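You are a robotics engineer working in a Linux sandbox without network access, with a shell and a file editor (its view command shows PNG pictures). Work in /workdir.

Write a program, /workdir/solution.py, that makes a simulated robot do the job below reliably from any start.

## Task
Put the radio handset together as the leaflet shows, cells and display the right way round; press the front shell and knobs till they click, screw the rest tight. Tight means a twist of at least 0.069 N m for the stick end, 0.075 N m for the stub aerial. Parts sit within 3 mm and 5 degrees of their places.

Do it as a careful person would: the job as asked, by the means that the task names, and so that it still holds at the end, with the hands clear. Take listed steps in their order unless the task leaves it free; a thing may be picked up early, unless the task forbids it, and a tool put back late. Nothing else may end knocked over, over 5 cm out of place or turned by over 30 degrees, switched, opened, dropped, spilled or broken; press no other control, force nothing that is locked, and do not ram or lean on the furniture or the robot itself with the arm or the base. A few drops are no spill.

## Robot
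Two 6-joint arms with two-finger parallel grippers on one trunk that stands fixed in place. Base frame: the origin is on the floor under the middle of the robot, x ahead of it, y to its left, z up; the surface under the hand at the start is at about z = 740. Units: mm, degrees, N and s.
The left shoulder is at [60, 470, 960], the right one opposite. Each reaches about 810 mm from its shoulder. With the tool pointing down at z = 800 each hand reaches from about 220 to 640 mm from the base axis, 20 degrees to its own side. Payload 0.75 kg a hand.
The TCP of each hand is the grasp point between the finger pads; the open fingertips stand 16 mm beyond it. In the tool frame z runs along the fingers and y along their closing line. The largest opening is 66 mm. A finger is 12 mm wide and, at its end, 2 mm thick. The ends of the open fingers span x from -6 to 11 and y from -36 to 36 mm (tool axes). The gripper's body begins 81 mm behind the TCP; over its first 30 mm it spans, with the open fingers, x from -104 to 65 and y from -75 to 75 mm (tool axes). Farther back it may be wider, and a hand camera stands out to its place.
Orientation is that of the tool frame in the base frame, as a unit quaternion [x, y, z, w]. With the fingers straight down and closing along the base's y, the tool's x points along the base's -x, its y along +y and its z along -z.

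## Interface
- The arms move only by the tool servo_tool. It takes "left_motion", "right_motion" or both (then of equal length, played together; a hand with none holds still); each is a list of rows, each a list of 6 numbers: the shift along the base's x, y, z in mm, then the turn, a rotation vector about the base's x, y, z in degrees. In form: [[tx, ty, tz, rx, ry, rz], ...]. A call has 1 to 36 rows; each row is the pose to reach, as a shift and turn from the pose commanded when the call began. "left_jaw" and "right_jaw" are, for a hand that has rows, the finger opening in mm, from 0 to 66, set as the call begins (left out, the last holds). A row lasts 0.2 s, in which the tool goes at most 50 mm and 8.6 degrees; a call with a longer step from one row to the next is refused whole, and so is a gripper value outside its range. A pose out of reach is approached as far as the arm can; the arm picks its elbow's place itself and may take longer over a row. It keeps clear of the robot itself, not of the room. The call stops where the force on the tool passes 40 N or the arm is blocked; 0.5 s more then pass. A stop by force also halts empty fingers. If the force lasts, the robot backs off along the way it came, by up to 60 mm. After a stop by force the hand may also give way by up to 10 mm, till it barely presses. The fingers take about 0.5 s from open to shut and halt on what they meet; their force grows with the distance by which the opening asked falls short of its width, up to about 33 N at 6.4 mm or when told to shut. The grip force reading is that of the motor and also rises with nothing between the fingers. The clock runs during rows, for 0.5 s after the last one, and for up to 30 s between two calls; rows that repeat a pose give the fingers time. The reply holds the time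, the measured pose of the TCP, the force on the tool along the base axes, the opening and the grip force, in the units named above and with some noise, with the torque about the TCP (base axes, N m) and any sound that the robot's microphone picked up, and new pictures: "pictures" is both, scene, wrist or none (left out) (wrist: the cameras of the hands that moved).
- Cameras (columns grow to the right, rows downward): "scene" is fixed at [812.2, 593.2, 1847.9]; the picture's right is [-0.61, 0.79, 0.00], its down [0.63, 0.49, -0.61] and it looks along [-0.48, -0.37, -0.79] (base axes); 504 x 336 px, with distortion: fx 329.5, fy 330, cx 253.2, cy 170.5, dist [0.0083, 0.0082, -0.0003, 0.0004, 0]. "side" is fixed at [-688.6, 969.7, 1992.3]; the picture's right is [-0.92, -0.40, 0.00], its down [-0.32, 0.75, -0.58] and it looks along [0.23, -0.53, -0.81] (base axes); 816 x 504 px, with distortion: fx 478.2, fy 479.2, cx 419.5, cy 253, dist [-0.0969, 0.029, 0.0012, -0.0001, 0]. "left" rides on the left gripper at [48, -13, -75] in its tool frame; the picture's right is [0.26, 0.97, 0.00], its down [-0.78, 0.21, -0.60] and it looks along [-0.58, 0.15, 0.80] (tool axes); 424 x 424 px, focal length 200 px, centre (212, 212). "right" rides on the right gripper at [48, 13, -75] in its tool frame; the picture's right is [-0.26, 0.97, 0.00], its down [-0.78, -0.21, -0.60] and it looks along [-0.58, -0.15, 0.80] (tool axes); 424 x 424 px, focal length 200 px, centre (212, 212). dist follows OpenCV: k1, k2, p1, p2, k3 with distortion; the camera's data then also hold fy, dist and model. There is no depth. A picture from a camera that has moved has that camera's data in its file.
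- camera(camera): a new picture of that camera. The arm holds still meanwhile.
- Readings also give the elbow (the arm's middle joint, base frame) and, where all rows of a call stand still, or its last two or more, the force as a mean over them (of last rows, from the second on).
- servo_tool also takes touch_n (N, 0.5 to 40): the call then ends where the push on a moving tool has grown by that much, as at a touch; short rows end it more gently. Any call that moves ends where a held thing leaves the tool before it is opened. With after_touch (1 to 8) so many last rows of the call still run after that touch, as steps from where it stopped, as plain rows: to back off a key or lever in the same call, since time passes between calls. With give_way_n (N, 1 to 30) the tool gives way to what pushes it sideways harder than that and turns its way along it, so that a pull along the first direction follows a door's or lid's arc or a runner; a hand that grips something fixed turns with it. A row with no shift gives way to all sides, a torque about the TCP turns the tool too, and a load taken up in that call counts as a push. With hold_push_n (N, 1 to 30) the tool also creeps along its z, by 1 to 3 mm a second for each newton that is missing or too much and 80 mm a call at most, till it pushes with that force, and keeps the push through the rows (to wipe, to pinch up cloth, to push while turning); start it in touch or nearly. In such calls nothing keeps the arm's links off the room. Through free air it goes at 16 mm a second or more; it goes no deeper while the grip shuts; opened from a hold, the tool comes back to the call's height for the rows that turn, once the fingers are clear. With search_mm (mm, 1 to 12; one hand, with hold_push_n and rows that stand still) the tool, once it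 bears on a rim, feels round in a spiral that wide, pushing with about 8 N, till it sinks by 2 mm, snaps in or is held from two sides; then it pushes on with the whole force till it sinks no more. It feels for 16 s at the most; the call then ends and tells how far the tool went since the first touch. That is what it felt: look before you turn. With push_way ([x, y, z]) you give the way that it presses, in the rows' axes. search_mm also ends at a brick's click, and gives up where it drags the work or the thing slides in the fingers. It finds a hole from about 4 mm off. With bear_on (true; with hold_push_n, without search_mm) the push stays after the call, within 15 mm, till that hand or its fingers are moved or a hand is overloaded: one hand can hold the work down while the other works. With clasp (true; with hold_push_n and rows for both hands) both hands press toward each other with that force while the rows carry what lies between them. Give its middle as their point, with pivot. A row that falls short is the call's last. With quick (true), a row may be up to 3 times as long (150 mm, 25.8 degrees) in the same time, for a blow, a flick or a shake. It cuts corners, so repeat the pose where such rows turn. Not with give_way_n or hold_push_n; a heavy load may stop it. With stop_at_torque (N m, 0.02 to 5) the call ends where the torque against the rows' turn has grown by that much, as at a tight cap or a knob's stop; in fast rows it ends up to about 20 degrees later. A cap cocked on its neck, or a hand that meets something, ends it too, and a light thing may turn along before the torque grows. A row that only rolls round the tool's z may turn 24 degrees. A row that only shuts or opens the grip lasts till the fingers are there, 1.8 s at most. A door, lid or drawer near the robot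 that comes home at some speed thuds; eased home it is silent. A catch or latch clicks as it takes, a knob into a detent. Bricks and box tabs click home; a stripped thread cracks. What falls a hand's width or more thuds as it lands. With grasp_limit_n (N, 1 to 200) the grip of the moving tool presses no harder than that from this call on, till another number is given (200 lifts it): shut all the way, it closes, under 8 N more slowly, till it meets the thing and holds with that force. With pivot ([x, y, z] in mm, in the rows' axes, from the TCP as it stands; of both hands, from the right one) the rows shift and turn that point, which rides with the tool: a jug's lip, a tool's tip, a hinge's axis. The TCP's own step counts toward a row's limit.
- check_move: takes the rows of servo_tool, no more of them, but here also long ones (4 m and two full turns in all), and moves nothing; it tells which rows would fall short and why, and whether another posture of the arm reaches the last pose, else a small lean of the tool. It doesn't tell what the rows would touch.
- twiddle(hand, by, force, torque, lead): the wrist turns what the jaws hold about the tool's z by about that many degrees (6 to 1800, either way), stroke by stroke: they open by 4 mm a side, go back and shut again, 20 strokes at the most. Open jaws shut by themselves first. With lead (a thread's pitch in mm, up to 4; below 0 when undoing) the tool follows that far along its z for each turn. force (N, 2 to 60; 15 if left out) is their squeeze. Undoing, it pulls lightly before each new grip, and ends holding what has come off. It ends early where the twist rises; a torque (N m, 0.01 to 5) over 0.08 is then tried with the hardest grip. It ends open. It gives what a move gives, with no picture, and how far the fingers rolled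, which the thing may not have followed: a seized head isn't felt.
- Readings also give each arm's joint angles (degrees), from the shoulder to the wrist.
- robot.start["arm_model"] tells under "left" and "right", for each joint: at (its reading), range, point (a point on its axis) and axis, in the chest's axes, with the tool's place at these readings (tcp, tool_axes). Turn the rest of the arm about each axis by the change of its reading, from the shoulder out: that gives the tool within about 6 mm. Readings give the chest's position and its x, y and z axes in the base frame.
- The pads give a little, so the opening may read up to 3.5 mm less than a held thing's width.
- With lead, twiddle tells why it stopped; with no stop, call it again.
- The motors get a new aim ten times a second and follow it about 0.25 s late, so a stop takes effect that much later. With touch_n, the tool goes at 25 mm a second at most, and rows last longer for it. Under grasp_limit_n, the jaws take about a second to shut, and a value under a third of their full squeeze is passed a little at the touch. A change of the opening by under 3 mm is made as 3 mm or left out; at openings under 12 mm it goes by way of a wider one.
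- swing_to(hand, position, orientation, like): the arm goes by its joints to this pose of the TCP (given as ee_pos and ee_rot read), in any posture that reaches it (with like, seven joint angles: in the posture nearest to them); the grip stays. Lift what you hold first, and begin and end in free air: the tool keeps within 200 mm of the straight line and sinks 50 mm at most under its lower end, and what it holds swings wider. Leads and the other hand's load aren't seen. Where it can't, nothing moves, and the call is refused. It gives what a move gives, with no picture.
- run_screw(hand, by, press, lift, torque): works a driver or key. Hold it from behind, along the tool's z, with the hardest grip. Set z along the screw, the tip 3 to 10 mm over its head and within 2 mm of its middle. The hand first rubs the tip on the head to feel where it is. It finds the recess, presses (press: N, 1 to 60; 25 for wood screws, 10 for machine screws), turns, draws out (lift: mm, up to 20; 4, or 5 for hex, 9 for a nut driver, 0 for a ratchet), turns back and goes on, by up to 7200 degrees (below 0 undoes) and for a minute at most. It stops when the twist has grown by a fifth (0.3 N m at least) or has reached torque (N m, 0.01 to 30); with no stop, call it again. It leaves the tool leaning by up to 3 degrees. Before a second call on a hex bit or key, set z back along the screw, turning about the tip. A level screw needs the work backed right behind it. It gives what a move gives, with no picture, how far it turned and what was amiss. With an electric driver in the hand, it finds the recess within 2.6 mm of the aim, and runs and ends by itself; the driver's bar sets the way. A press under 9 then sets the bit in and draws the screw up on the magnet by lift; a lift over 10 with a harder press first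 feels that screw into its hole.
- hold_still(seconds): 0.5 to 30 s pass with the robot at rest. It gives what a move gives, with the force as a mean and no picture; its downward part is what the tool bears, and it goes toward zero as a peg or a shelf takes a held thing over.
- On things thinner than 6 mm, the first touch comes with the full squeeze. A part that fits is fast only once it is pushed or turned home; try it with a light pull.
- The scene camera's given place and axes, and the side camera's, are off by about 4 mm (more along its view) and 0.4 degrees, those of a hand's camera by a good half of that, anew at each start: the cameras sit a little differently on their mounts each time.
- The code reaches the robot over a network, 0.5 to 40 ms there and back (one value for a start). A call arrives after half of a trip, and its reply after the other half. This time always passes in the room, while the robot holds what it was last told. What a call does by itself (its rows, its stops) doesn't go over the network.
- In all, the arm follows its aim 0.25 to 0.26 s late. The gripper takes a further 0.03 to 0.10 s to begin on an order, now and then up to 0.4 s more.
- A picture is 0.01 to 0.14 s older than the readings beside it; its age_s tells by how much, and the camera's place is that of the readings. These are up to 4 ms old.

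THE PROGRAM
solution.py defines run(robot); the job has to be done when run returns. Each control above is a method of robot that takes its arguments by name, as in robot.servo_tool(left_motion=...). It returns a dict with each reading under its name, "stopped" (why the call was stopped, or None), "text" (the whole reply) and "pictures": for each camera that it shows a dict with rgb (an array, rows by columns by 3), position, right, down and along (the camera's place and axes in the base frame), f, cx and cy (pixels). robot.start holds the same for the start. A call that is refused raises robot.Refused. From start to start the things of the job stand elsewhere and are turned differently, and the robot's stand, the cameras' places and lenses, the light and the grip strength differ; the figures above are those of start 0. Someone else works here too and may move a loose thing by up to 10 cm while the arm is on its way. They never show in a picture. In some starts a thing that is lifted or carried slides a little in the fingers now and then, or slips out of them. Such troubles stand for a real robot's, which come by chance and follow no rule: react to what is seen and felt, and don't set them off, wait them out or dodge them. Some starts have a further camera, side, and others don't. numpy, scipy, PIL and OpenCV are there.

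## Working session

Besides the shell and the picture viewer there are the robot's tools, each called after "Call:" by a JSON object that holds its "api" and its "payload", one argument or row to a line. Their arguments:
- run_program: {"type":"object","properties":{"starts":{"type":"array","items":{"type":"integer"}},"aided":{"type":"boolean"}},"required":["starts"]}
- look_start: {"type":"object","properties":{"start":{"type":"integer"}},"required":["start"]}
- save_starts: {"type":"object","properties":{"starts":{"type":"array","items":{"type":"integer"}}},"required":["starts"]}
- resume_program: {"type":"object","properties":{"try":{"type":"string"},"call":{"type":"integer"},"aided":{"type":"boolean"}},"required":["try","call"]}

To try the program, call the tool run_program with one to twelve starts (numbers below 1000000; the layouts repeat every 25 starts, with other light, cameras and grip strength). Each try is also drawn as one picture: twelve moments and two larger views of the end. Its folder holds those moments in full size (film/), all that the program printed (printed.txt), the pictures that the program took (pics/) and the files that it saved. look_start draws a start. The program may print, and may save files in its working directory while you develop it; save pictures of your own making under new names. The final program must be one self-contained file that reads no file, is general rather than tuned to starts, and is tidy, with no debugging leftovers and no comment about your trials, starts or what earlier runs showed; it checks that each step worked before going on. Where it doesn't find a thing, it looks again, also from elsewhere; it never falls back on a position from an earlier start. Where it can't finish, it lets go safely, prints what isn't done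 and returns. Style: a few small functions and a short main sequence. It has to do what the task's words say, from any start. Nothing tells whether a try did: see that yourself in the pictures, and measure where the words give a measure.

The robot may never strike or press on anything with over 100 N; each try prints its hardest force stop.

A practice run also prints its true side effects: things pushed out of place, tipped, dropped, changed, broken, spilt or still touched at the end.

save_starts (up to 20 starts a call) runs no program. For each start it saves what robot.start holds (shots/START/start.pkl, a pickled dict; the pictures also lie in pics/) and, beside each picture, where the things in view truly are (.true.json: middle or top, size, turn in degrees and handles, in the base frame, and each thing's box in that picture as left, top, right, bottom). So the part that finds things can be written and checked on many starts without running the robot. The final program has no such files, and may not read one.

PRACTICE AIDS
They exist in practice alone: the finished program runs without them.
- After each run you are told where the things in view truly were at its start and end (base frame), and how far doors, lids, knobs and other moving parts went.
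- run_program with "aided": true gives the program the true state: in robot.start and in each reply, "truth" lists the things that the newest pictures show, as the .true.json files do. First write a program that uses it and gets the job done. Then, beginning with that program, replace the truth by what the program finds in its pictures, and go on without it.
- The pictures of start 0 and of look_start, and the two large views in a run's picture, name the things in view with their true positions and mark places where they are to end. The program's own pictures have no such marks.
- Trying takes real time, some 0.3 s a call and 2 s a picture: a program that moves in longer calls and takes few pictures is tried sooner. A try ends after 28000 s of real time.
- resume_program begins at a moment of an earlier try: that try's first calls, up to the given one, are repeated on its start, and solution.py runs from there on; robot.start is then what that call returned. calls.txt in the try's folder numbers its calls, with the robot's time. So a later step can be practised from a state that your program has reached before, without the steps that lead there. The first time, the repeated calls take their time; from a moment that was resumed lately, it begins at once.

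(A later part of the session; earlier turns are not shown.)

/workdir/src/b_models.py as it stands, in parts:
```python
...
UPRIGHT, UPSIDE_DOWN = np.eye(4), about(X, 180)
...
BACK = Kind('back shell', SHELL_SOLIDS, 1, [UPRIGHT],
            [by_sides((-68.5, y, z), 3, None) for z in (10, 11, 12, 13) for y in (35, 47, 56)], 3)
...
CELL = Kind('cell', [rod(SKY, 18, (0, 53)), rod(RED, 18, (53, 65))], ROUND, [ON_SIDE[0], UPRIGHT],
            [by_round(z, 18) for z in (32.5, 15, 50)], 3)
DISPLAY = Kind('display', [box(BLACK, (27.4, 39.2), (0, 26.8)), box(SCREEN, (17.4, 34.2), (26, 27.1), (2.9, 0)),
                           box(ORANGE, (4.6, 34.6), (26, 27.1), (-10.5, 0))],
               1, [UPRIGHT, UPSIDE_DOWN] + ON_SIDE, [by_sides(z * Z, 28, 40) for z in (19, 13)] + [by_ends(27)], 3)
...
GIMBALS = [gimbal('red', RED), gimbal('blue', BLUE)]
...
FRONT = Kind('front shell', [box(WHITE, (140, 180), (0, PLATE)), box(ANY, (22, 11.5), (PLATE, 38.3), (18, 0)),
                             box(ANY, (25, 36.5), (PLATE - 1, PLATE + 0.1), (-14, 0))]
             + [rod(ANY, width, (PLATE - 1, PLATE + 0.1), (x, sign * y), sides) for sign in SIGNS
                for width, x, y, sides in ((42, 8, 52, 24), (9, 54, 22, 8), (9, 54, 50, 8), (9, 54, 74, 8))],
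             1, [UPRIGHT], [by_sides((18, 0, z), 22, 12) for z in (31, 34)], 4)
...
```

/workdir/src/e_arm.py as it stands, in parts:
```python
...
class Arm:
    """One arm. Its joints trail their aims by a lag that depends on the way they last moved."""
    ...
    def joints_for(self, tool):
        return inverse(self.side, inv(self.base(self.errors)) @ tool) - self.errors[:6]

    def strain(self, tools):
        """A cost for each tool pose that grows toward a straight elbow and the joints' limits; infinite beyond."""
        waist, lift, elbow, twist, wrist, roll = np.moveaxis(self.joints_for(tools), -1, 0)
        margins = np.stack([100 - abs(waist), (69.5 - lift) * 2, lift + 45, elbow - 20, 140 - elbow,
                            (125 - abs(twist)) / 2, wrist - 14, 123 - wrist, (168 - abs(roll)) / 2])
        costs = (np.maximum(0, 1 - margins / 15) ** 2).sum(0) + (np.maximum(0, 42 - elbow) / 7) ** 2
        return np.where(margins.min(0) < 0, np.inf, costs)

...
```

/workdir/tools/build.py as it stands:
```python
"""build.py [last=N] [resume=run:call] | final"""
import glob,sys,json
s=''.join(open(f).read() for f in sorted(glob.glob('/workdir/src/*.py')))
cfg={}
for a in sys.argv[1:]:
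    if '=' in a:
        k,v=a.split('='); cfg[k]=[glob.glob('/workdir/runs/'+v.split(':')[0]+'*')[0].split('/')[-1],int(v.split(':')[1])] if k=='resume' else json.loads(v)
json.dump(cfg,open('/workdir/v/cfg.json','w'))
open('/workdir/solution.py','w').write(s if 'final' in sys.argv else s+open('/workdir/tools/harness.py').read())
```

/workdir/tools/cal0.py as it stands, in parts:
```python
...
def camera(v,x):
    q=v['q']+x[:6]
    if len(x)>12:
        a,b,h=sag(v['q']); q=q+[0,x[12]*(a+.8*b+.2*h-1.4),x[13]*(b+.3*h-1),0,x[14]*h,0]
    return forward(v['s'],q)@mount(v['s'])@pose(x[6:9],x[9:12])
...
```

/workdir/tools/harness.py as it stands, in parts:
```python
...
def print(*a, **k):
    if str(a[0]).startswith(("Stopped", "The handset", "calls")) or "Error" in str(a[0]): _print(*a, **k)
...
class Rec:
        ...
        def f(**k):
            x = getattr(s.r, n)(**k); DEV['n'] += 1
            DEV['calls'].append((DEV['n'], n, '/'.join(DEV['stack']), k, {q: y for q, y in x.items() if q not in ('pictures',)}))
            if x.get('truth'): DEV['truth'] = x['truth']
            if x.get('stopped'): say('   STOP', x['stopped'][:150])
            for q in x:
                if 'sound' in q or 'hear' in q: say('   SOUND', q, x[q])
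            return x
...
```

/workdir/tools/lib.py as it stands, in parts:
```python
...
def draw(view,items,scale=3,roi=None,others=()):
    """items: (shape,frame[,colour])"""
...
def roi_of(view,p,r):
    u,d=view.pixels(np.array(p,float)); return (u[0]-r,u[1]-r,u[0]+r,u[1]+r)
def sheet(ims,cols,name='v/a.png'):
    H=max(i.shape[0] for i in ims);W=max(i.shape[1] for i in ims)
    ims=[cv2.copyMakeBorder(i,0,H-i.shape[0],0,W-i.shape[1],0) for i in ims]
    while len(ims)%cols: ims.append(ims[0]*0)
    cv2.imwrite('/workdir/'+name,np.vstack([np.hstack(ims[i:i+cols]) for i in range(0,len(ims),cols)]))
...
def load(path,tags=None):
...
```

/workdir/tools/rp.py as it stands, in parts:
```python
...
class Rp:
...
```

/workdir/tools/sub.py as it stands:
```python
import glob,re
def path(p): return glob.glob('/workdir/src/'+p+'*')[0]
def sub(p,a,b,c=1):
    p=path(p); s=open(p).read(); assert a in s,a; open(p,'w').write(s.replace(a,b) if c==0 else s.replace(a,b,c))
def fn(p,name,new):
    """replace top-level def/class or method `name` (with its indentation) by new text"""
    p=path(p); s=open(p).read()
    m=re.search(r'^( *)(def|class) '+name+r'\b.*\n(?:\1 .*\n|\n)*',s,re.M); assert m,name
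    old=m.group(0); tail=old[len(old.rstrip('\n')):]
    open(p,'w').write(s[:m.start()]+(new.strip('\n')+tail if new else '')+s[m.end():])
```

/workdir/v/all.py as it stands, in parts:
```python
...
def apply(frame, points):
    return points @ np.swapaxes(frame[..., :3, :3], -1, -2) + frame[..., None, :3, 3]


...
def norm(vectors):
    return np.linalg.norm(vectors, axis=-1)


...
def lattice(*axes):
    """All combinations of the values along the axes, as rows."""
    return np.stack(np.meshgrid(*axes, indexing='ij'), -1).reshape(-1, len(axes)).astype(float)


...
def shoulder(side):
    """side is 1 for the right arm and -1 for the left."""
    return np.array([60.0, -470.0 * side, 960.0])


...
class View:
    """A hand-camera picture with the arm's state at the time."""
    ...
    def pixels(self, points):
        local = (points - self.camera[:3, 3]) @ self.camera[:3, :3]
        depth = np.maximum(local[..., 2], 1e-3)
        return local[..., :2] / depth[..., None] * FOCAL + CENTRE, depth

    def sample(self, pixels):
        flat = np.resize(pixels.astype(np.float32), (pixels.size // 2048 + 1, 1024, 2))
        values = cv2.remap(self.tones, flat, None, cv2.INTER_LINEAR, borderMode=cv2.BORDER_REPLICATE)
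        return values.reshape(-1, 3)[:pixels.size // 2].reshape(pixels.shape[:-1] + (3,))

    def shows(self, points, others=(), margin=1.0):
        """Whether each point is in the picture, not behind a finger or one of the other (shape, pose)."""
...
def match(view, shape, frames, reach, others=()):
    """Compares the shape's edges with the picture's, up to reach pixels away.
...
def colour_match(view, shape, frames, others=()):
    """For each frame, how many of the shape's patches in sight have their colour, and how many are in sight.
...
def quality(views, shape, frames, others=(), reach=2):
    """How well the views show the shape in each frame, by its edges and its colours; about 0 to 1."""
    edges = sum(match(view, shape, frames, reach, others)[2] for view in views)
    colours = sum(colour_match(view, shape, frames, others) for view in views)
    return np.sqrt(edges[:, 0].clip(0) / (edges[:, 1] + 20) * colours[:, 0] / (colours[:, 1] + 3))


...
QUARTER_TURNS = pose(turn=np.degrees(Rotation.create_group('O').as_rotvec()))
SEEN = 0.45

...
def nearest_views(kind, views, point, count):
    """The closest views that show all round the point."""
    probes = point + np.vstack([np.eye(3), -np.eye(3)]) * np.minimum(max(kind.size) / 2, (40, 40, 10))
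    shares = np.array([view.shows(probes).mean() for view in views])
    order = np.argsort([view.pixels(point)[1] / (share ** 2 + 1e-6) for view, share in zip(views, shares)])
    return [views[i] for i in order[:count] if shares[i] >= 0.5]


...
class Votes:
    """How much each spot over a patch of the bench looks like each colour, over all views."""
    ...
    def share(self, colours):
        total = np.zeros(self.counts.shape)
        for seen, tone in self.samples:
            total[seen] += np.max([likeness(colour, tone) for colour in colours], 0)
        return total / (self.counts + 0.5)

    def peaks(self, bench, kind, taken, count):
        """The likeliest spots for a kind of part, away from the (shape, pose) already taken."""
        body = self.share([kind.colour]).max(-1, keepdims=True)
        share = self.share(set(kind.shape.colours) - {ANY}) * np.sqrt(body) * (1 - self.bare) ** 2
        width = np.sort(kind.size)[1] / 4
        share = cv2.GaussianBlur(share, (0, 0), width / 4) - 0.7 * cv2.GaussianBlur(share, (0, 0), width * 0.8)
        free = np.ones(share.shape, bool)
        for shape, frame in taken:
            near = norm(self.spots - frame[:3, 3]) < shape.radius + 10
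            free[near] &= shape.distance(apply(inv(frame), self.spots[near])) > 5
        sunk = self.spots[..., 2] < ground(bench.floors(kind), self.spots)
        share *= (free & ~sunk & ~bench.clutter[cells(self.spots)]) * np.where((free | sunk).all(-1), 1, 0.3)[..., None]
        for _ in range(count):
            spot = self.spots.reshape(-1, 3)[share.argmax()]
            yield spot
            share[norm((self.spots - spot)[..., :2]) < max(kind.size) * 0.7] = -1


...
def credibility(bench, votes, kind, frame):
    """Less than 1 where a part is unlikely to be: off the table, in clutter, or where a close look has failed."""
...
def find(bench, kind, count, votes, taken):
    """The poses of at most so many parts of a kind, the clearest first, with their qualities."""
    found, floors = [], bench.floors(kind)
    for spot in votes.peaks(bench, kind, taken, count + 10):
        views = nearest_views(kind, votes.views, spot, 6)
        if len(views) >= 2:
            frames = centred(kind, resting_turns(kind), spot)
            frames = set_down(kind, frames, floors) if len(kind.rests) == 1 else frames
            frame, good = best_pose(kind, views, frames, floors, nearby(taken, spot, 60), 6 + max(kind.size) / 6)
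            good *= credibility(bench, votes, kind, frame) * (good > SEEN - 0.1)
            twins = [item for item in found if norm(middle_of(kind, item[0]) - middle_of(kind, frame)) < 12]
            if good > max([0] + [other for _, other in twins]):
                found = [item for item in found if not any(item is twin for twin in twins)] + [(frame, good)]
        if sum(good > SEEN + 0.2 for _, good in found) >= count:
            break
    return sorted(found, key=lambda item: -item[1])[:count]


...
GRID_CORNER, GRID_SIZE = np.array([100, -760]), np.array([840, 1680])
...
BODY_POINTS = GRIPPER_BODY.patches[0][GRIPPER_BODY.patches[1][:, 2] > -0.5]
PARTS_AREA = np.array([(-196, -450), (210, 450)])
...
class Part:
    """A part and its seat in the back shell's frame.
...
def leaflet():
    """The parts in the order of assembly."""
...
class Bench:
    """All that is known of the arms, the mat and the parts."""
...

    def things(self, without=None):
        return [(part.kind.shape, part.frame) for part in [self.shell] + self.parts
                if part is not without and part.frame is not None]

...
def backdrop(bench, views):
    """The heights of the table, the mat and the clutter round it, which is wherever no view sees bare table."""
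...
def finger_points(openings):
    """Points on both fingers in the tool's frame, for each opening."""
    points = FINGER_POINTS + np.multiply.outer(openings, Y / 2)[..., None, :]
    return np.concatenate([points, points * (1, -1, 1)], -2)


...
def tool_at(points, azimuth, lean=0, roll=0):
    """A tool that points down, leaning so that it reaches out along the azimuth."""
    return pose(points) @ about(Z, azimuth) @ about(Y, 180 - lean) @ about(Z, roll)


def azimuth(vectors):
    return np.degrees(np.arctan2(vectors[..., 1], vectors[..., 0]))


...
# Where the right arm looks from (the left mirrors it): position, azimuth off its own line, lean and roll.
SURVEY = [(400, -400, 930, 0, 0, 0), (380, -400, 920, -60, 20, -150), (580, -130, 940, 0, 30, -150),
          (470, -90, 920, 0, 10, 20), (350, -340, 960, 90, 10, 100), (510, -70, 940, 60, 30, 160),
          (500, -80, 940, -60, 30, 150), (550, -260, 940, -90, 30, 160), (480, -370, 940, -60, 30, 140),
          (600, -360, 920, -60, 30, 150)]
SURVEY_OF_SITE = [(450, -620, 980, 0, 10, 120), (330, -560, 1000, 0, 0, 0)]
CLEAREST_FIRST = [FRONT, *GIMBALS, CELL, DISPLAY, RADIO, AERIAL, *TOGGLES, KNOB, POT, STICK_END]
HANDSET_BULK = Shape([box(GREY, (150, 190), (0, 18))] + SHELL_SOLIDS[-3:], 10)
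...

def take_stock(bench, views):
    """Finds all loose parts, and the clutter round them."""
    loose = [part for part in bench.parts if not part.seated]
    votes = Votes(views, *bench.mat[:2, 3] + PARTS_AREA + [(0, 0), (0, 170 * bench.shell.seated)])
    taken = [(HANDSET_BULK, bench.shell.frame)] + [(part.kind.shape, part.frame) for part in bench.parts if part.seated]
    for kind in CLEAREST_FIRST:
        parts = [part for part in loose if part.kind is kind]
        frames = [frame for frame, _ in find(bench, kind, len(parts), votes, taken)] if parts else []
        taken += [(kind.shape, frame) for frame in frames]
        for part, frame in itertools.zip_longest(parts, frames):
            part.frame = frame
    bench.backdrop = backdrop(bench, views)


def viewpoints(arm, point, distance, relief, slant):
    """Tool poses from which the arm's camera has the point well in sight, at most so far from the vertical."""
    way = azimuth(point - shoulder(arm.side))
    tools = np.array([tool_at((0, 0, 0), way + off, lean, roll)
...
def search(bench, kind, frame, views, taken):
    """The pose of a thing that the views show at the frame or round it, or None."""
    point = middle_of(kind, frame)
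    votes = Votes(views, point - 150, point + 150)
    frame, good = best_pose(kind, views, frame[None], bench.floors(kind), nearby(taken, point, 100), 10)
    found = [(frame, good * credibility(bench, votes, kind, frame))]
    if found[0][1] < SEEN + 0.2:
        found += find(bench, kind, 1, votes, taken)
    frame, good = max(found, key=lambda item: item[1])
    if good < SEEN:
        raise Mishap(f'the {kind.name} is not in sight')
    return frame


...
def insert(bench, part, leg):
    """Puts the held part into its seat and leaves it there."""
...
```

Call:
{"api": "run_program", "payload": {
  "starts": [514],
  "aided": true
}}

```text
start 514: the program ran to its end; ended at 52 s after 48 calls; force stops 0; side effects: none; picture: runs/040_start514/film.png
truly, at the start (base frame, mm): handset cell middle [428.0, 335.0, 749.0], turned 47.0 degrees; handset cell middle [365.0, 153.0, 763.0], turned 90.0 degrees; radio module middle [351.0, -104.0, 763.0], turned 153.0 degrees; display unit middle [299.0, -381.0, 753.0], turned -178.0 degrees; toggle switch middle [324.0, -235.0, 778.0], turned -81.0 degrees; toggle switch middle [324.0, -304.0, 778.0], turned 168.0 degrees; toggle switch middle [368.0, -212.0, 778.0], turned -41.0 degrees; toggle switch middle [409.0, -355.0, 764.0], turned 108.0 degrees; potentiometer middle [316.0, 4.0, 774.0], turned 25.0 degrees; stick gimbal middle [597.0, -182.0, 779.0], turned 18.0 degrees; potentiometer middle [289.0, -133.0, 760.0], turned -57.0 degrees; stick gimbal middle [645.0, -289.0, 772.0], turned -43.0 degrees; trim knob middle [356.0, -168.0, 761.0], turned -36.0 degrees; stick end middle [273.0, -198.0, 747.0], turned 119.0 degrees; trim knob middle [360.0, -306.0, 761.0], turned -90.0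 degrees; stick end middle [288.0, -90.0, 747.0], turned -162.0 degrees
truly, at the end (base frame, mm): handset cell middle [428.0, 335.0, 749.0], turned 47.0 degrees; handset cell middle [365.0, 153.0, 763.0], turned 90.0 degrees; radio module middle [351.0, -104.0, 763.0], turned 153.0 degrees; display unit middle [299.0, -381.0, 753.0], turned -178.0 degrees; toggle switch middle [324.0, -235.0, 778.0], turned -81.0 degrees; toggle switch middle [324.0, -304.0, 778.0], turned 168.0 degrees; toggle switch middle [368.0, -212.0, 778.0], turned -41.0 degrees; toggle switch middle [409.0, -355.0, 764.0], turned 108.0 degrees; potentiometer middle [316.0, 4.0, 774.0], turned 25.0 degrees; stick gimbal middle [597.0, -182.0, 779.0], turned 18.0 degrees; potentiometer middle [289.0, -133.0, 760.0], turned -57.0 degrees; stick gimbal middle [645.0, -289.0, 772.0], turned -43.0 degrees; trim knob middle [360.0, -306.0, 761.0], turned -90.0 degrees; handset front shell middle [500.0, 218.0, 773.0], turned -2.0 degrees; stub aerial middle [495.0, -310.0, 794.0], turned -90.0 degrees; orange crew t-shirt middle [448.0, -600.0, 770.0], its own corners (two of the hem, then the upper outer ends) [[371.0, -579.0, 742.0], [437.0, -629.0, 745.0], [436.0, -686.0, 741.0], [393.0, -511.0, 741.0]], the middle of its top edge [547.0, -625.0, 749.0], 18% lying open
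calls 48 real 63s cpu 20s
```

```bash
cd /workdir; cat tools/sv.py; cat runs/040_start514/log.txt; ls runs/040_start514/ck
```

```text
from rig import *
# sv.py run cols scale [tags]
V=views(sys.argv[1]); V=[(i,v) for i,v in enumerate(V) if len(sys.argv)<5 or any(t in v.tag for t in sys.argv[4].split(','))]
sheet([label(draw(v,[],float(sys.argv[3])),f'{i} {v.tag}') for i,v in V],int(sys.argv[2]))
[48] stock [465.8 -19.6 754. ] []
[48] == part 0 back shell real 63s cpu 20s
[48] END
48.pkl
backdrop.npz
```

```bash
cd /workdir; cat > tools/t514.py <<'E'
import sys; sys.path.insert(0,'/workdir/tools')
from rp import *
R=Rp('040_start514')
st=pickle.load(open(R.dir+'/ck/48.pkl','rb'))
b=Bench.__new__(Bench); b.arms=b.right,b.left=[Arm.__new__(Arm) for _ in 'ab']; b.shell,b.parts=Part(BACK,UPRIGHT,0),leaflet()
for a,d in zip(b.arms,st['arms']): vars(a).update(d)
for p,d in zip([b.shell]+b.parts,st['parts']): vars(p).update(d)
b.mat=st['mat']; b.doubted=[]; b.clutter=np.zeros(GRID_SIZE,bool)
views=[]
for r in R.V:
    a=b.arms[r['arm']=='left']; a.joints=r['joints']; a.opening=r['opening']; views.append(View(a,cv2.imdecode(r['png'],1),0))
print(b.parts[3].frame[:3,3])
pt=np.array([299+5.8,-381+.4,760.])
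for i,v in enumerate(views):
    probes = pt + np.vstack([np.eye(3), -np.eye(3)]) * np.minimum(max(DISPLAY.size) / 2, (40, 40, 10))
    print(i,v.shows(probes).mean().round(2),v.pixels(pt),end='; ') if v.shows(probes).any() else 0
votes=Votes(views,*b.mat[:2,3]+PARTS_AREA)
taken=[(HANDSET_BULK,b.shell.frame)]+[(p.kind.shape,p.frame) for p in b.parts if p.kind in (FRONT,*GIMBALS,CELL)]
print()
for s in votes.peaks(b,DISPLAY,taken,11): print(s,len(nearest_views(DISPLAY,views,s,6)),end='; ')
print([(f[:3,3],g) for f,g in find(b,DISPLAY,1,votes,taken)])
E
python tools/t514.py; cat tools/cover.py
```

```text
[ 304.8  -380.67  740.22]
0 0.17 (array([240.71, -13.3 ]), np.float64(169.1580053991101)); 4 1.0 (array([153.31,  72.67]), np.float64(221.50114784357726)); 8 1.0 (array([234.18, 296.21]), np.float64(305.04298751039255)); 9 1.0 (array([311.09, 349.19]), np.float64(310.02774089184703)); 
[293.82  54.35 790.  ] 5; [269.82  -1.65 775.  ] 6; [ 501.82 -309.65  761.  ] 6; [ 361.82 -169.65  761.  ] 6; [ 365.82 -305.65  761.  ] 5; [269.82  70.35 761.  ] 6; [273.82 -57.65 790.  ] 5; [ 317.82 -381.65  747.  ] 4; [ 645.82 -285.65  783.  ] 6; [441.82 298.35 790.  ] 5; [ 629.82 -205.65  747.  ] 6; [(array([ 304.8 , -380.67,  740.22]), np.float64(0.46651308568566946))]
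import sys; sys.path.insert(0,'/workdir/tools')
from ba import *
L,T=pickle.load(open('runs/008_start23/log.pkl','rb'))
ims=[r['pictures']['right']['rgb'] for r in L if r['pictures'] and r['hand']=='right']
mask=cv2.erode((np.percentile([i.max(2) for i in ims],80,axis=0)>80).astype('u1'),np.ones((21,21)),borderValue=0); mask[:8]=0;mask[:,:8]=0;mask[:,-8:]=0
M=Rot.from_euler('ZXZ',[-75.15,36.67,180],degrees=True).as_matrix(); mp=np.array([47.7,12.7,-75])
X,Y=np.meshgrid(np.arange(270,770,20),np.arange(-510,511,20),indexing='ij'); W=np.dstack([X,Y,X*0+755.])
def cov(v):
    x,y,z,daz,tilt,roll=v; p=np.array([x,y,z],float); R=tool(azim('right',p)+daz,tilt,roll); q=ik('right',p,R)
    if not okq(q) or q[3]<35 or abs(q[6])>160 or q[5]<20 or abs(q[4])>50: return None
    if max((p+R@b)[0] for b in[(-105,0,-105),(65,0,-80),(0,75,-81),(0,-75,-81),(0,0,16)])>660: return None
    c=p+R@mp; d=(W-c)@(R@M); u=(F*d[...,:2]/d[...,2:]+CX).astype('f4'); u[d[...,2]<10]=-9
    n=np.linalg.norm(d,axis=2); inc=(c[2]-755)/n
    return cv2.remap(mask,u[...,0].copy(),u[...,1].copy(),0)*np.clip((inc-.6)/.15,0,1)*np.clip((430-n)/130,0,1)
rng=np.random.default_rng(1); C=[]
while len(C)<5000:
    v=(rng.integers(30,62)*10,rng.integers(-50,5)*10,rng.choice([920,940,960,980]),rng.choice([0,0,-60,60,90,-90]),rng.choice([0,10,20,30]),rng.integers(-16,17)*10); c=cov(v)
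    if c is not None: C.append((v,c))
Cs=np.array([c+c[:,::-1] for v,c in C]); wgt=np.where((abs(Y)>330)&(X>700),.3,1)
sel=list(range(8))
for it in range(5):
    for k in range(8):
        o=sum(Cs[i] for j,i in enumerate(sel) if j!=k); sel[k]=int(np.argmin((np.exp(-(o+Cs)*1.0)*wgt).sum((1,2))))
for i in sel: v=C[i][0]; p=np.array(v[:3]); print(tuple(map(int,v)),ik('right',p,tool(azim('right',p)+v[3],v[4],v[5])).round())
print(np.round(sum(Cs[i] for i in sel)[::-2,26::2],1))
```

```bash
cd /workdir; cat >> tools/t514.py <<'E'
f=b.parts[3].frame; vs=nearest_views(DISPLAY,views,pt,6)
print('raw',quality(vs,DISPLAY.shape,f[None]),'cred',credibility(b,votes,DISPLAY,f))
G=lattice(np.arange(270,771,40),np.arange(-560,561,40),760).reshape(13,29,3)
c=sum(v.shows(G,margin=8)*np.clip((420-norm(G-v.camera[:3,3]))/130,0,1) for v in views)
print('    ',*[f'{int(y):4d}' for y in G[0,:,1]])
for x,row in zip(G[:,0,0],c): print(f'{int(x):4d}',*[f'{v:4.1f}' for v in row])
im=np.clip(votes.bare[...,:2].max(-1)*255,0,255).astype('u1'); im=cv2.cvtColor(im,8)
cl=((votes.cluttered-votes.spots[0,0,0,:2])/4).round().astype(int); im[cl[:,0],cl[:,1],2]=255
cv2.imwrite('/workdir/v/a.png',cv2.resize(im,None,fx=5,fy=5,interpolation=0))
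E
python tools/t514.py | tail -15; python - <<'E'
import json,glob,numpy as np
P=[]
for f in glob.glob('/workdir/shots/*/pics/*.true.json'):
    for t in json.load(open(f))['things']:
        if 'centre' in t and any(k in t['name'] for k in ('handset','radio','display','toggle','potent','stick','knob','aerial')): P.append(t['centre'])
P=np.unique(np.array(P),axis=0); print(P.min(0),P.max(0))
H=np.histogram2d(P[:,0],P[:,1],[np.arange(250,791,40),np.arange(-580,581,40)])[0].astype(int)
for x,row in zip(range(270,790,40),H): print(f'{x:4d}',*[f'{v:4d}' for v in row])
E
```

```text
raw [0.47] cred 1.0
     -560 -520 -480 -440 -400 -360 -320 -280 -240 -200 -160 -120  -80  -40    0   40   80  120  160  200  240  280  320  360  400  440  480  520  560
 270  0.0  1.0  2.2  2.4  1.5  1.5  1.5  1.5  1.5  1.1  1.4  1.1  0.8  1.0  0.9  0.9  0.6  1.2  1.3  1.5  1.4  1.5  1.5  1.5  1.5  2.4  1.9  0.0  0.8
 310  0.0  1.7  2.4  2.6  1.8  1.8  1.8  1.8  2.2  2.2  2.8  2.4  2.4  2.1  2.0  2.2  2.1  2.7  2.0  2.1  1.6  1.8  1.9  1.9  1.7  2.9  3.1  1.5  0.8
 350  0.9  2.7  3.7  3.8  3.2  3.2  4.2  3.3  3.0  3.3  2.9  3.2  3.3  3.0  2.9  3.1  3.5  2.6  3.0  2.4  3.2  4.2  3.3  3.3  2.8  4.9  4.2  4.1  1.7
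 390  1.4  2.8  3.9  3.8  4.5  4.6  4.6  3.5  2.3  4.0  3.0  2.5  3.8  3.9  2.9  4.9  5.0  3.0  3.7  1.9  3.3  4.5  4.6  5.0  3.5  5.4  4.2  4.1  2.9
 430  1.3  2.8  3.1  3.6  3.7  4.7  2.7  2.6  2.5  3.0  4.1  5.3  5.2  5.5  5.6  6.1  5.2  5.5  3.6  2.9  2.4  3.6  4.7  5.0  3.4  4.7  4.4  4.2  2.1
 470  1.1  2.2  1.5  3.7  4.7  4.7  2.7  3.5  4.2  2.6  4.9  5.5  5.5  6.0  6.0  6.5  5.4  5.4  3.9  3.3  3.6  2.6  2.8  3.9  5.0  4.7  3.7  3.0  1.7
 510  0.6  2.1  2.5  3.7  4.9  3.6  1.6  2.6  2.5  3.5  4.5  6.5  6.6  4.9  5.9  5.5  6.7  5.7  3.3  3.4  4.9  3.9  2.0  4.7  5.0  3.7  3.2  2.8  1.5
 550  0.6  2.0  2.4  3.4  4.6  4.3  4.5  4.7  4.0  4.0  4.0  5.5  5.9  5.9  4.8  5.9  6.7  5.7  3.5  3.7  3.9  4.7  3.8  4.3  5.0  3.4  3.0  1.8  1.4
 590  1.2  1.3  2.6  4.0  4.2  4.7  4.4  3.9  4.3  2.6  2.4  5.4  5.7  4.9  5.4  4.8  5.7  3.6  2.4  4.4  4.1  3.8  4.3  4.0  4.3  2.9  2.5  1.2  1.1
 630  1.1  1.9  2.5  3.4  3.7  3.9  3.1  4.5  3.7  2.5  2.2  4.4  4.8  5.0  5.0  5.7  4.8  2.6  2.1  2.6  3.5  3.1  2.9  3.7  3.5  3.3  2.4  1.7  1.2
 670  0.7  1.0  1.9  2.8  3.0  3.1  3.3  3.4  3.0  2.3  2.8  3.0  4.2  4.8  4.2  4.1  4.3  2.4  2.7  2.3  3.5  2.3  2.1  2.9  2.8  2.6  1.7  1.3  0.9
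 710  0.6  0.7  0.9  1.0  1.7  1.8  2.0  3.1  3.5  3.7  2.6  2.4  3.3  2.4  2.5  2.4  2.6  2.0  1.6  3.5  3.3  2.7  2.4  2.3  2.2  0.9  0.8  0.7  0.5
 750  0.5  0.6  0.8  0.9  1.0  1.6  1.7  1.7  1.7  1.6  1.5  1.0  1.3  1.1  1.1  1.1  1.0  1.0  1.4  2.2  1.5  2.0  1.6  1.5  1.4  0.8  0.7  0.6  0.4
[ 273. -494.  747.] [748. 492. 794.]
 270    0    0    0    0    0    0    0    0    2    1    0    2    2    1    1    1    0    1    0    0    0    0    0    0    0    0    0    0    0
 310    0    0    0    0    1    0    3    2    5    0    6    3    1    4    2    2    0    0    0    4    1    2    2    0    0    0    0    0    0
 350    0    0    0    1    5    3    3    5    3    6    7    4    2    5    1    4    1    7    6    2    1    3    1    2    0    0    0    0    0
 390    0    0    0    2    2    2    2    7    5    3    3    5    1    6    3    3    2    3    3    1    4    1    2    0    0    1    1    0    0
 430    0    0    3    2    1    4    2    4    4    3    4    4    2    0    2    1    4    4    1    1    1    2    2    1    2    0    0    0    0
 470    0    0    0    1    2    3    3    2    3    5    1    2    1    0    0    1    0    1    0    1    0    2    0    0    0    0    0    0    0
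 510    0    0    1    0    2    2    3    3    2    3    4    4    0    0    0    0    0    0    1    2    0    0    1    1    0    0    0    0    0
 550    0    0    1    2    0    1    3    3    3    1    0    3    1    0    0    0    0    0    0    0    0    0    1    0    0    0    0    0    0
 590    0    0    0    3    1    1    4    3    1    4    2    1    0    1    2    3    1    0    0    0    1    0    2    0    0    0    0    0    0
 630    0    0    1    0    1    1    1    4    3    3    3    1    0    1    0    2    0    0    1    0    0    0    0    0    0    0    0    0    0
 670    0    0    0    1    2    1    4    2    0    1    2    2    3    1    0    1    1    1    0    0    0    0    0    0    0    0    0    0    0
 710    0    0    1    0    2    0    1    1    1    1    1    0    0    0    0    0    0    0    0    0    0    0    0    0    0    0    0    0    0
 750    0    0    0    0    0    1    0    1    0    0    0    0    0    0    0    0    0    0    0    0    0    0    0    0    0    0    0    0    0
```

View /workdir/v/a.png

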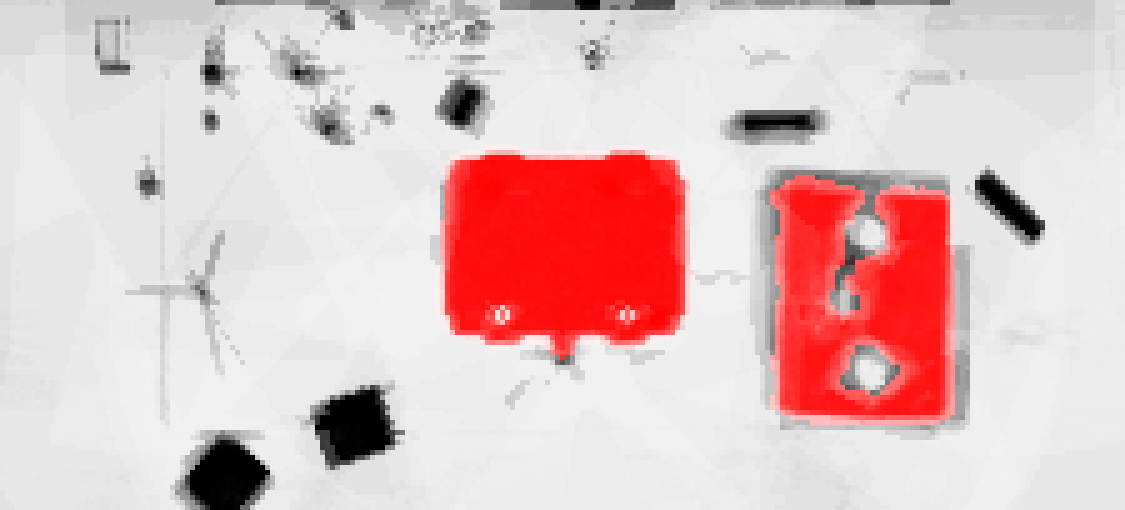

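```bash
cd /workdir; cat >> tools/t514.py <<'E'
print('---')
for v in vs:
    e=match(v,DISPLAY.shape,f[None],2)[2][0]; c=colour_match(v,DISPLAY.shape,f[None])[0]
    P=apply(f,np.array([[2.9,0,27.1],[-10.5,0,27.1],[0,18.5,27],[13.7,0,13],[0,19.6,13]]))
    print(e,c,v.sample(v.pixels(P)[0]).round(2).tolist())
sheet([draw(v,it,6,roi_of(v,pt,32)) for it in ([],[(DISPLAY.shape,f)]) for v in vs],3)
E
python tools/t514.py | sed -n '/---/,$p'
```

```text
---
[ 44.97 142.8 ] [30.59 54.4 ] [[5.25, -0.05999999865889549, 0.20000000298023224], [5.139999866485596, 0.25, 0.23999999463558197], [4.579999923706055, 0.07000000029802322, 0.20000000298023224], [4.920000076293945, -0.009999999776482582, 0.18000000715255737], [4.610000133514404, 0.11999999731779099, 0.20999999344348907]]
[ 40.67 101.82] [37.23 64.8 ] [[5.400000095367432, -0.05999999865889549, 0.20000000298023224], [5.190000057220459, 0.23999999463558197, 0.2800000011920929], [4.739999771118164, 0.0, 0.17000000178813934], [5.019999980926514, 0.0, 0.2199999988079071], [4.019999980926514, 0.15000000596046448, 0.17000000178813934]]
[ 56.65 110.19] [39.39 64.8 ] [[5.360000133514404, -0.07000000029802322, 0.20000000298023224], [5.110000133514404, 0.27000001072883606, 0.2800000011920929], [4.829999923706055, -0.019999999552965164, 0.17000000178813934], [4.880000114440918, 0.03999999910593033, 0.20000000298023224], [4.0, 0.15000000596046448, 0.1899999976158142]]
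```

View /workdir/v/a.png

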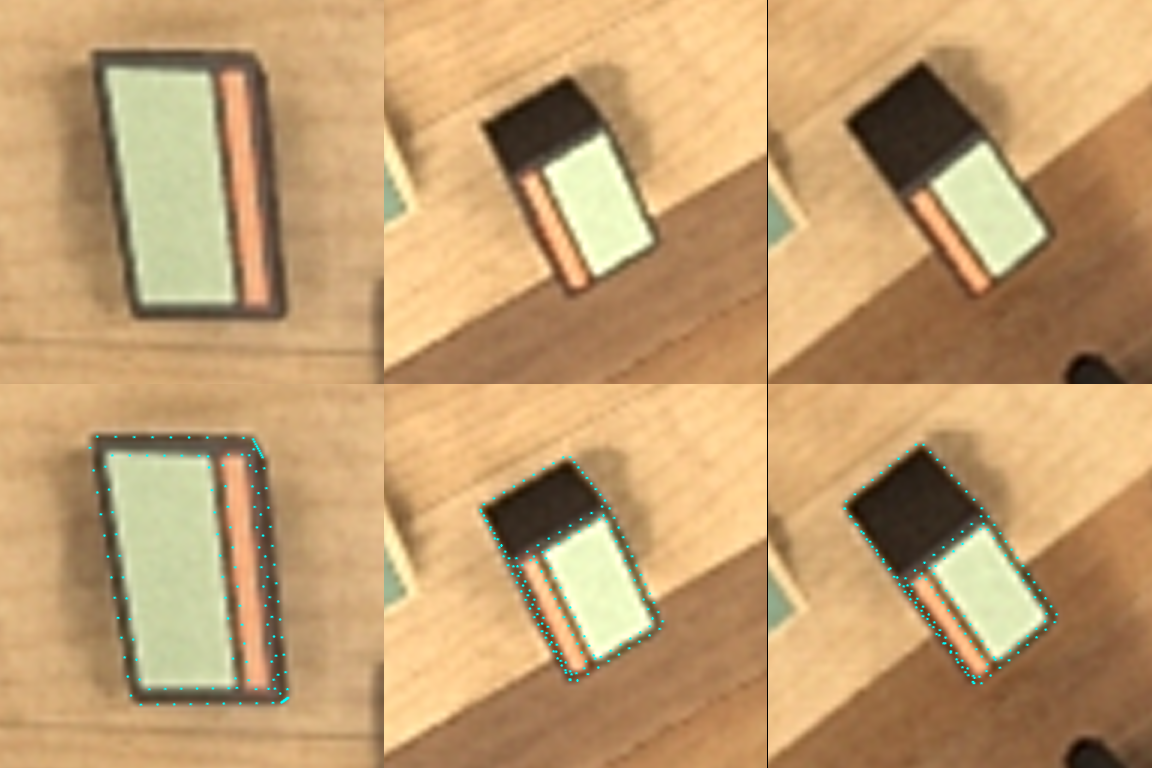

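```bash
cd /workdir; cat tools/det.py; cat > tools/cov2.py <<'E'
import sys; sys.path.insert(0,'/workdir/tools')
from rp import *
class A(Arm):
    def __init__(s,side): s.side=side; s.errors=np.zeros(18); s.white_balance=np.ones(3,np.float32); s.opening=66
arms=A(1),A(-1); blank=np.zeros((8,8,3),'u1')
G=lattice(np.arange(270,771,20),np.arange(-520,521,20),760).reshape(26,53,3)
def cov(arm,s):
    x,y,z,off,lean,roll=s; p=np.array([x,y*arm.side,z],float)
    t=tool_at(p,azimuth(p-shoulder(arm.side))+off*arm.side,lean,roll*arm.side); arm.joints=arm.joints_for(t)
    v=View(arm,blank); d=norm(G-v.camera[:3,3]); 
    return v.shows(G,margin=8)*np.clip((400-d)/170,0,1)*np.clip(((v.camera[2,3]-760)/d-.55)/.15,0,1),arm.strain(t),t
def both(s):
    c,st,t=cov(arms[0],s); return c+c[:,::-1],st,t
base=sum(both(s)[0] for s in SURVEY)
w=np.where(G[...,1]<0,1,.6)*np.where((abs(G[...,1])>440)&((G[...,0]>720)|(G[...,0]<320)),.3,1)
rng=np.random.default_rng(1); C=[]
while len(C)<2500:
    s=(rng.integers(28,64)*10,rng.integers(-50,0)*10,rng.choice([900,920,940]),rng.choice([0,0,-60,60,90,-90,-30,30]),rng.choice([0,10,20,30]),rng.integers(-16,17)*10)
    p=np.array(s[:3],float); t=tool_at(p,azimuth(p-shoulder(1))+s[3],s[4],s[5])
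    if arms[0].strain(t)>0.8: continue
    B=apply(t,np.vstack([BODY_POINTS,finger_points(66)]))
    if B[:,0].max()>660 or B[:,2].min()<880 or (B[:,0].min()<215): continue
    C.append((s,both(s)[0]))
sel=[]
for k in range(3):
    s,c=min(C,key=lambda sc:(np.exp(-(base+sc[1]))*w).sum()); print(tuple(map(int,s)),(np.exp(-base)*w).sum(),(np.exp(-(base+c))*w).sum()); base=base+c
for x,row in zip(G[::2,0,0],base[::2,:28:2]): print(f'{int(x):4d}',*[f'{v:4.1f}' for v in row])
E
python tools/cov2.py
```

```text
from ds import *
import lib
def survey_of(name):
    if name[:3] in('011','012'):
        arms,V,T,mat=calibrated(name); V=[v for v in V if v.tag=='survey']
        b=Bench.__new__(Bench); b.arms=b.right,b.left=arms; b.mat=mat
    else:
        R=Rp(name); b,_,_=R.get([r for r in R.V if r['part']>=0][0]); V=[]; T=[]
        for r in R.V:
            if r['part']>=0: break
            if not r['tag'].endswith('survey'): continue
            w=View.__new__(View); w.arm=b.arms[r['arm']=='left']; w.joints=r['joints']; w.opening=r['opening']; w.rgb=cv2.imdecode(r['png'],1); w.shade=0; w.n=r['n']; w.develop(); V.append(w)
            for t in r['truth'] or []:
                if 'centre' in t and not any(u['name']==t['name'] and norm(np.subtract(u['centre'],t['centre']))<5 for u in T): T.append(t)
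    for a in b.arms: balance_white(a,V)
    for v in V: v.develop()
    b.shell,b.parts=Part(BACK,UPRIGHT,0),leaflet(); b.shell.frame=b.mat; b.doubted=[]; b.clutter=np.zeros(GRID_SIZE,bool)
    return b,V,T
def detect(name):
    b,V,T=survey_of(name); t0=time.time(); Q={}; F=take_stock.__globals__; old=F['find']
    def spy(*a):
        r=old(*a); Q.update({id(f):q for f,q in r}); return r
    F['find']=spy; take_stock(b,V); F['find']=old; s=''
    for p in b.parts:
        if p.frame is None: s+=f' | MISS {p.kind.name}'; continue
        t=truth_of(p.kind,p.frame,T); q=Q.get(id(p.frame),9); e=norm(cen(p.kind,p.frame)-gauge(b)-t['centre']) if t else -1; tl=tiltof(p.frame)
        if t and (e>4 or abs(tl-t['tilt'])>10 and p.kind is not CELL) or q<.5: s+=f" | {p.kind.name} q{q:.2f} e{e:.1f} tilt {tl:.0f}/{t and t['tilt']}"
    return f'{name[-3:]} w{Q.get(id(b.parts[7].frame),0):.2f} g{b.left.white_balance[1]:.2f}{s}'
def names(pat):
    N=ALL+['012_start23']+[d.split('/')[-2] for d in sorted(glob.glob('/workdir/runs/*/rec.pkl')) if d.split('/')[-2][:3]>='030' and 'stock' in open(d[:-7]+'log.txt').read()[:3000]]
    return [n for n in N if not pat or any(p in n for p in pat)]
if __name__=='__main__':
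    import multiprocessing as mp
    with mp.Pool(2) as P:
        for s in P.imap(detect,names(sys.argv[1:])): print(s,flush=True)
(610, -320, 920, -30, 30, 160) 216.0303845500652 174.72018633872335
(340, -190, 900, 90, 10, 140) 174.72018633872335 141.07697055474188
(580, -410, 920, 0, 30, 150) 141.07697055474188 116.9850151853764
 270  0.7  1.5  1.7  1.0  1.7  1.8  1.8  1.8  1.6  1.8  1.6  1.5  0.6  0.4
 310  2.0  2.3  2.8  1.6  1.9  2.0  2.0  2.3  2.2  2.0  2.1  2.0  1.9  2.0
 350  2.2  2.6  3.3  2.2  2.5  3.3  2.9  2.0  2.6  2.5  2.1  2.6  2.4  2.3
 390  2.3  2.7  3.9  3.8  3.8  3.6  2.7  2.7  2.9  2.5  1.6  2.9  2.9  2.7
 430  2.3  2.4  3.3  3.4  4.0  2.3  2.1  3.2  3.4  3.9  3.5  3.6  4.5  3.7
 470  1.4  1.7  3.3  4.0  4.0  2.4  3.5  4.0  2.5  3.8  3.7  4.6  3.8  4.1
 510  1.9  2.3  3.2  4.0  3.2  3.0  3.3  3.2  2.8  3.7  4.5  4.6  3.1  2.4
 550  1.7  2.2  3.0  4.8  3.7  4.0  4.9  3.4  2.8  3.3  3.8  4.1  4.1  5.2
 590  1.3  2.3  3.4  3.7  3.8  4.5  3.9  2.5  1.6  1.5  2.9  3.7  3.1  3.5
 630  1.0  1.4  2.8  3.1  4.0  3.2  3.3  2.5  2.1  2.0  2.8  2.9  2.8  2.9
 670  1.0  1.3  3.0  3.3  3.5  3.5  2.8  3.1  2.5  2.2  1.9  2.2  2.1  2.1
 710  1.4  1.8  2.0  2.5  2.7  2.7  2.6  3.2  2.8  1.5  1.5  1.5  1.5  1.5
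 750  0.7  1.5  1.7  2.1  2.2  2.3  1.7  1.6  0.9  1.3  0.9  0.6  0.6  0.6
```

```bash
cd /workdir; sed -i 's/rng.choice(\[900,920,940\])/920/; s/^w=.*/w=np.where(G[...,1]<0,1,.6)*np.where((abs(G[...,1])>440)\&((G[...,0]>720)|(G[...,0]<320)),.3,1)*np.where(G[...,0]<350,2,1)/' tools/cov2.py; python tools/cov2.py | head -8
```

```text
(330, -190, 920, 30, 0, 60) 265.2732414891861 209.77526205364504
(610, -250, 920, -30, 30, 160) 209.77526205364504 167.1039864788999
(560, -460, 920, 0, 30, 160) 167.1039864788999 139.21996195782015
 270  0.8  1.6  1.7  1.0  1.6  1.8  1.8  1.7  1.6  1.8  1.6  1.5  1.4  0.4
 310  2.2  2.5  3.0  1.6  1.8  1.9  1.9  2.2  2.1  2.0  2.0  1.9  1.8  1.8
 350  2.4  2.7  3.3  2.6  3.0  3.9  3.7  2.9  2.6  2.5  1.1  1.7  1.6  1.0
 390  2.4  2.8  3.9  4.0  4.2  4.2  2.7  2.6  3.1  2.4  1.6  2.9  2.9  1.5
 430  2.4  2.5  3.4  3.2  3.9  2.3  2.1  2.5  3.8  3.8  4.1  3.6  4.5  3.7
```

```bash
cd /workdir; python tools/det.py > v/det_old.txt 2>&1; python - <<'E'
import sys; sys.path.insert(0,'/workdir/tools')
from sub import *
sub('i',"""SURVEY = [(400, -400, 930, 0, 0, 0), (380, -400, 920, -60, 20, -150), (580, -130, 940, 0, 30, -150),
          (470, -90, 920, 0, 10, 20), (350, -340, 960, 90, 10, 100), (510, -70, 940, 60, 30, 160),
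          (500, -80, 940, -60, 30, 150), (550, -260, 940, -90, 30, 160), (480, -370, 940, -60, 30, 140),
          (600, -360, 920, -60, 30, 150)]
""","""SURVEY = [(340, -360, 920, 0, 0, 0), (400, -400, 930, 0, 0, 0), (380, -400, 920, -60, 20, -150),
          (580, -130, 940, 0, 30, -150), (470, -90, 920, 0, 10, 20), (330, -190, 920, 30, 0, 60),
          (350, -340, 960, 90, 10, 100), (510, -70, 940, 60, 30, 160), (500, -80, 940, -60, 30, 150),
          (550, -260, 940, -90, 30, 160), (610, -250, 920, -30, 30, 160), (480, -370, 940, -60, 30, 140),
          (600, -360, 920, -60, 30, 150)]
""")
fn('i','take_stock','''
def take_stock(bench, views):
    """Finds all loose parts, and the clutter round them. What is unclear is sought again once the rest is known."""
    votes = Votes(views, *bench.mat[:2, 3] + PARTS_AREA + [(0, 0), (0, 170 * bench.shell.seated)])
    unclear = [part for part in bench.parts if not part.seated]
    for part in unclear:
        part.frame = None
    for kind in CLEAREST_FIRST * 2:
        parts = [part for part in unclear if part.kind is kind]
        taken = [(HANDSET_BULK, bench.shell.frame)] + bench.things(bench.shell, *parts)
        found = find(bench, kind, len(parts), votes, taken) if parts else []
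        for part, (frame, good) in itertools.zip_longest(parts, found, fillvalue=(None, 0)):
            part.frame = frame
            if good > CLEAR:
                unclear.remove(part)
    bench.backdrop = backdrop(bench, views)
''')
sub('g',"""    def things(self, without=None):
        return [(part.kind.shape, part.frame) for part in [self.shell] + self.parts
                if part is not without and part.frame is not None]""","""    def things(self, *without):
        return [(part.kind.shape, part.frame) for part in [self.shell] + self.parts
                if part not in without and part.frame is not None]""")
sub('f',"SEEN = 0.45","SEEN, CLEAR = 0.45, 0.65")
sub('f',"good > SEEN + 0.2 for","good > CLEAR for")
sub('i',"found[0][1] < SEEN + 0.2","found[0][1] < CLEAR")
sub('f',"""        for _ in range(count):
            spot = self.spots""","""        for point in bench.doubted:
            share[norm((self.spots - point)[..., :2]) < 15] *= 0.5
        for _ in range(count):
            spot = self.spots""")
E
grep -n "SEEN + 0.2" src/*.py; time python tools/det.py > v/det_new.txt 2>&1; diff v/det_old.txt v/det_new.txt; wc -l v/det_new.txt; grep '|' v/det_new.txt | cut -c1-170
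```

```text
Still running in the background as job /tmp/bash_jobs.1000/356cce8c47a9 (pid 11808).
```

```bash
cd /workdir; wc -l v/det_old.txt v/det_new.txt; tail -3 v/det_old.txt | cut -c1-200; ps aux --sort=-%cpu | head -5 | cut -c1-150; free -m
```

```text
  97 v/det_old.txt
  27 v/det_new.txt
 124 total
    raise value
IndexError: list index out of range
USER       PID %CPU %MEM    VSZ   RSS TTY      STAT START   TIME COMMAND
root         1  0.6  0.3  67840 15048 ?        S<Ll 01:51   4:03 /process_api --firecracker-init --addr 0.0.0.0:2024 --max-ws-buffer-size 32768 --bloc
               total        used        free      shared  buff/cache   available
Mem:            3984         761        2305          13        1175        3223
Swap:              0           0           0
```

```bash
cd /workdir; wc -l v/det_new.txt; diff <(grep -E '^[0-9a-z]{3} ' v/det_old.txt) <(grep -E '^[0-9a-z]{3} ' v/det_new.txt) | cut -c1-200
```

```text
71 v/det_new.txt
72,73d71
< 472 w0.85 g1.09
< 474 w0.79 g1.06 | radio module q0.77 e0.9 tilt 142/39 | stick end q0.63 e0.4 tilt 180/0
```

```bash
cd /workdir; sleep 45; grep -E '^514' v/det_new.txt; python tools/build.py; python tools/lint.py
```

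```text
1861 lines; long: []
```

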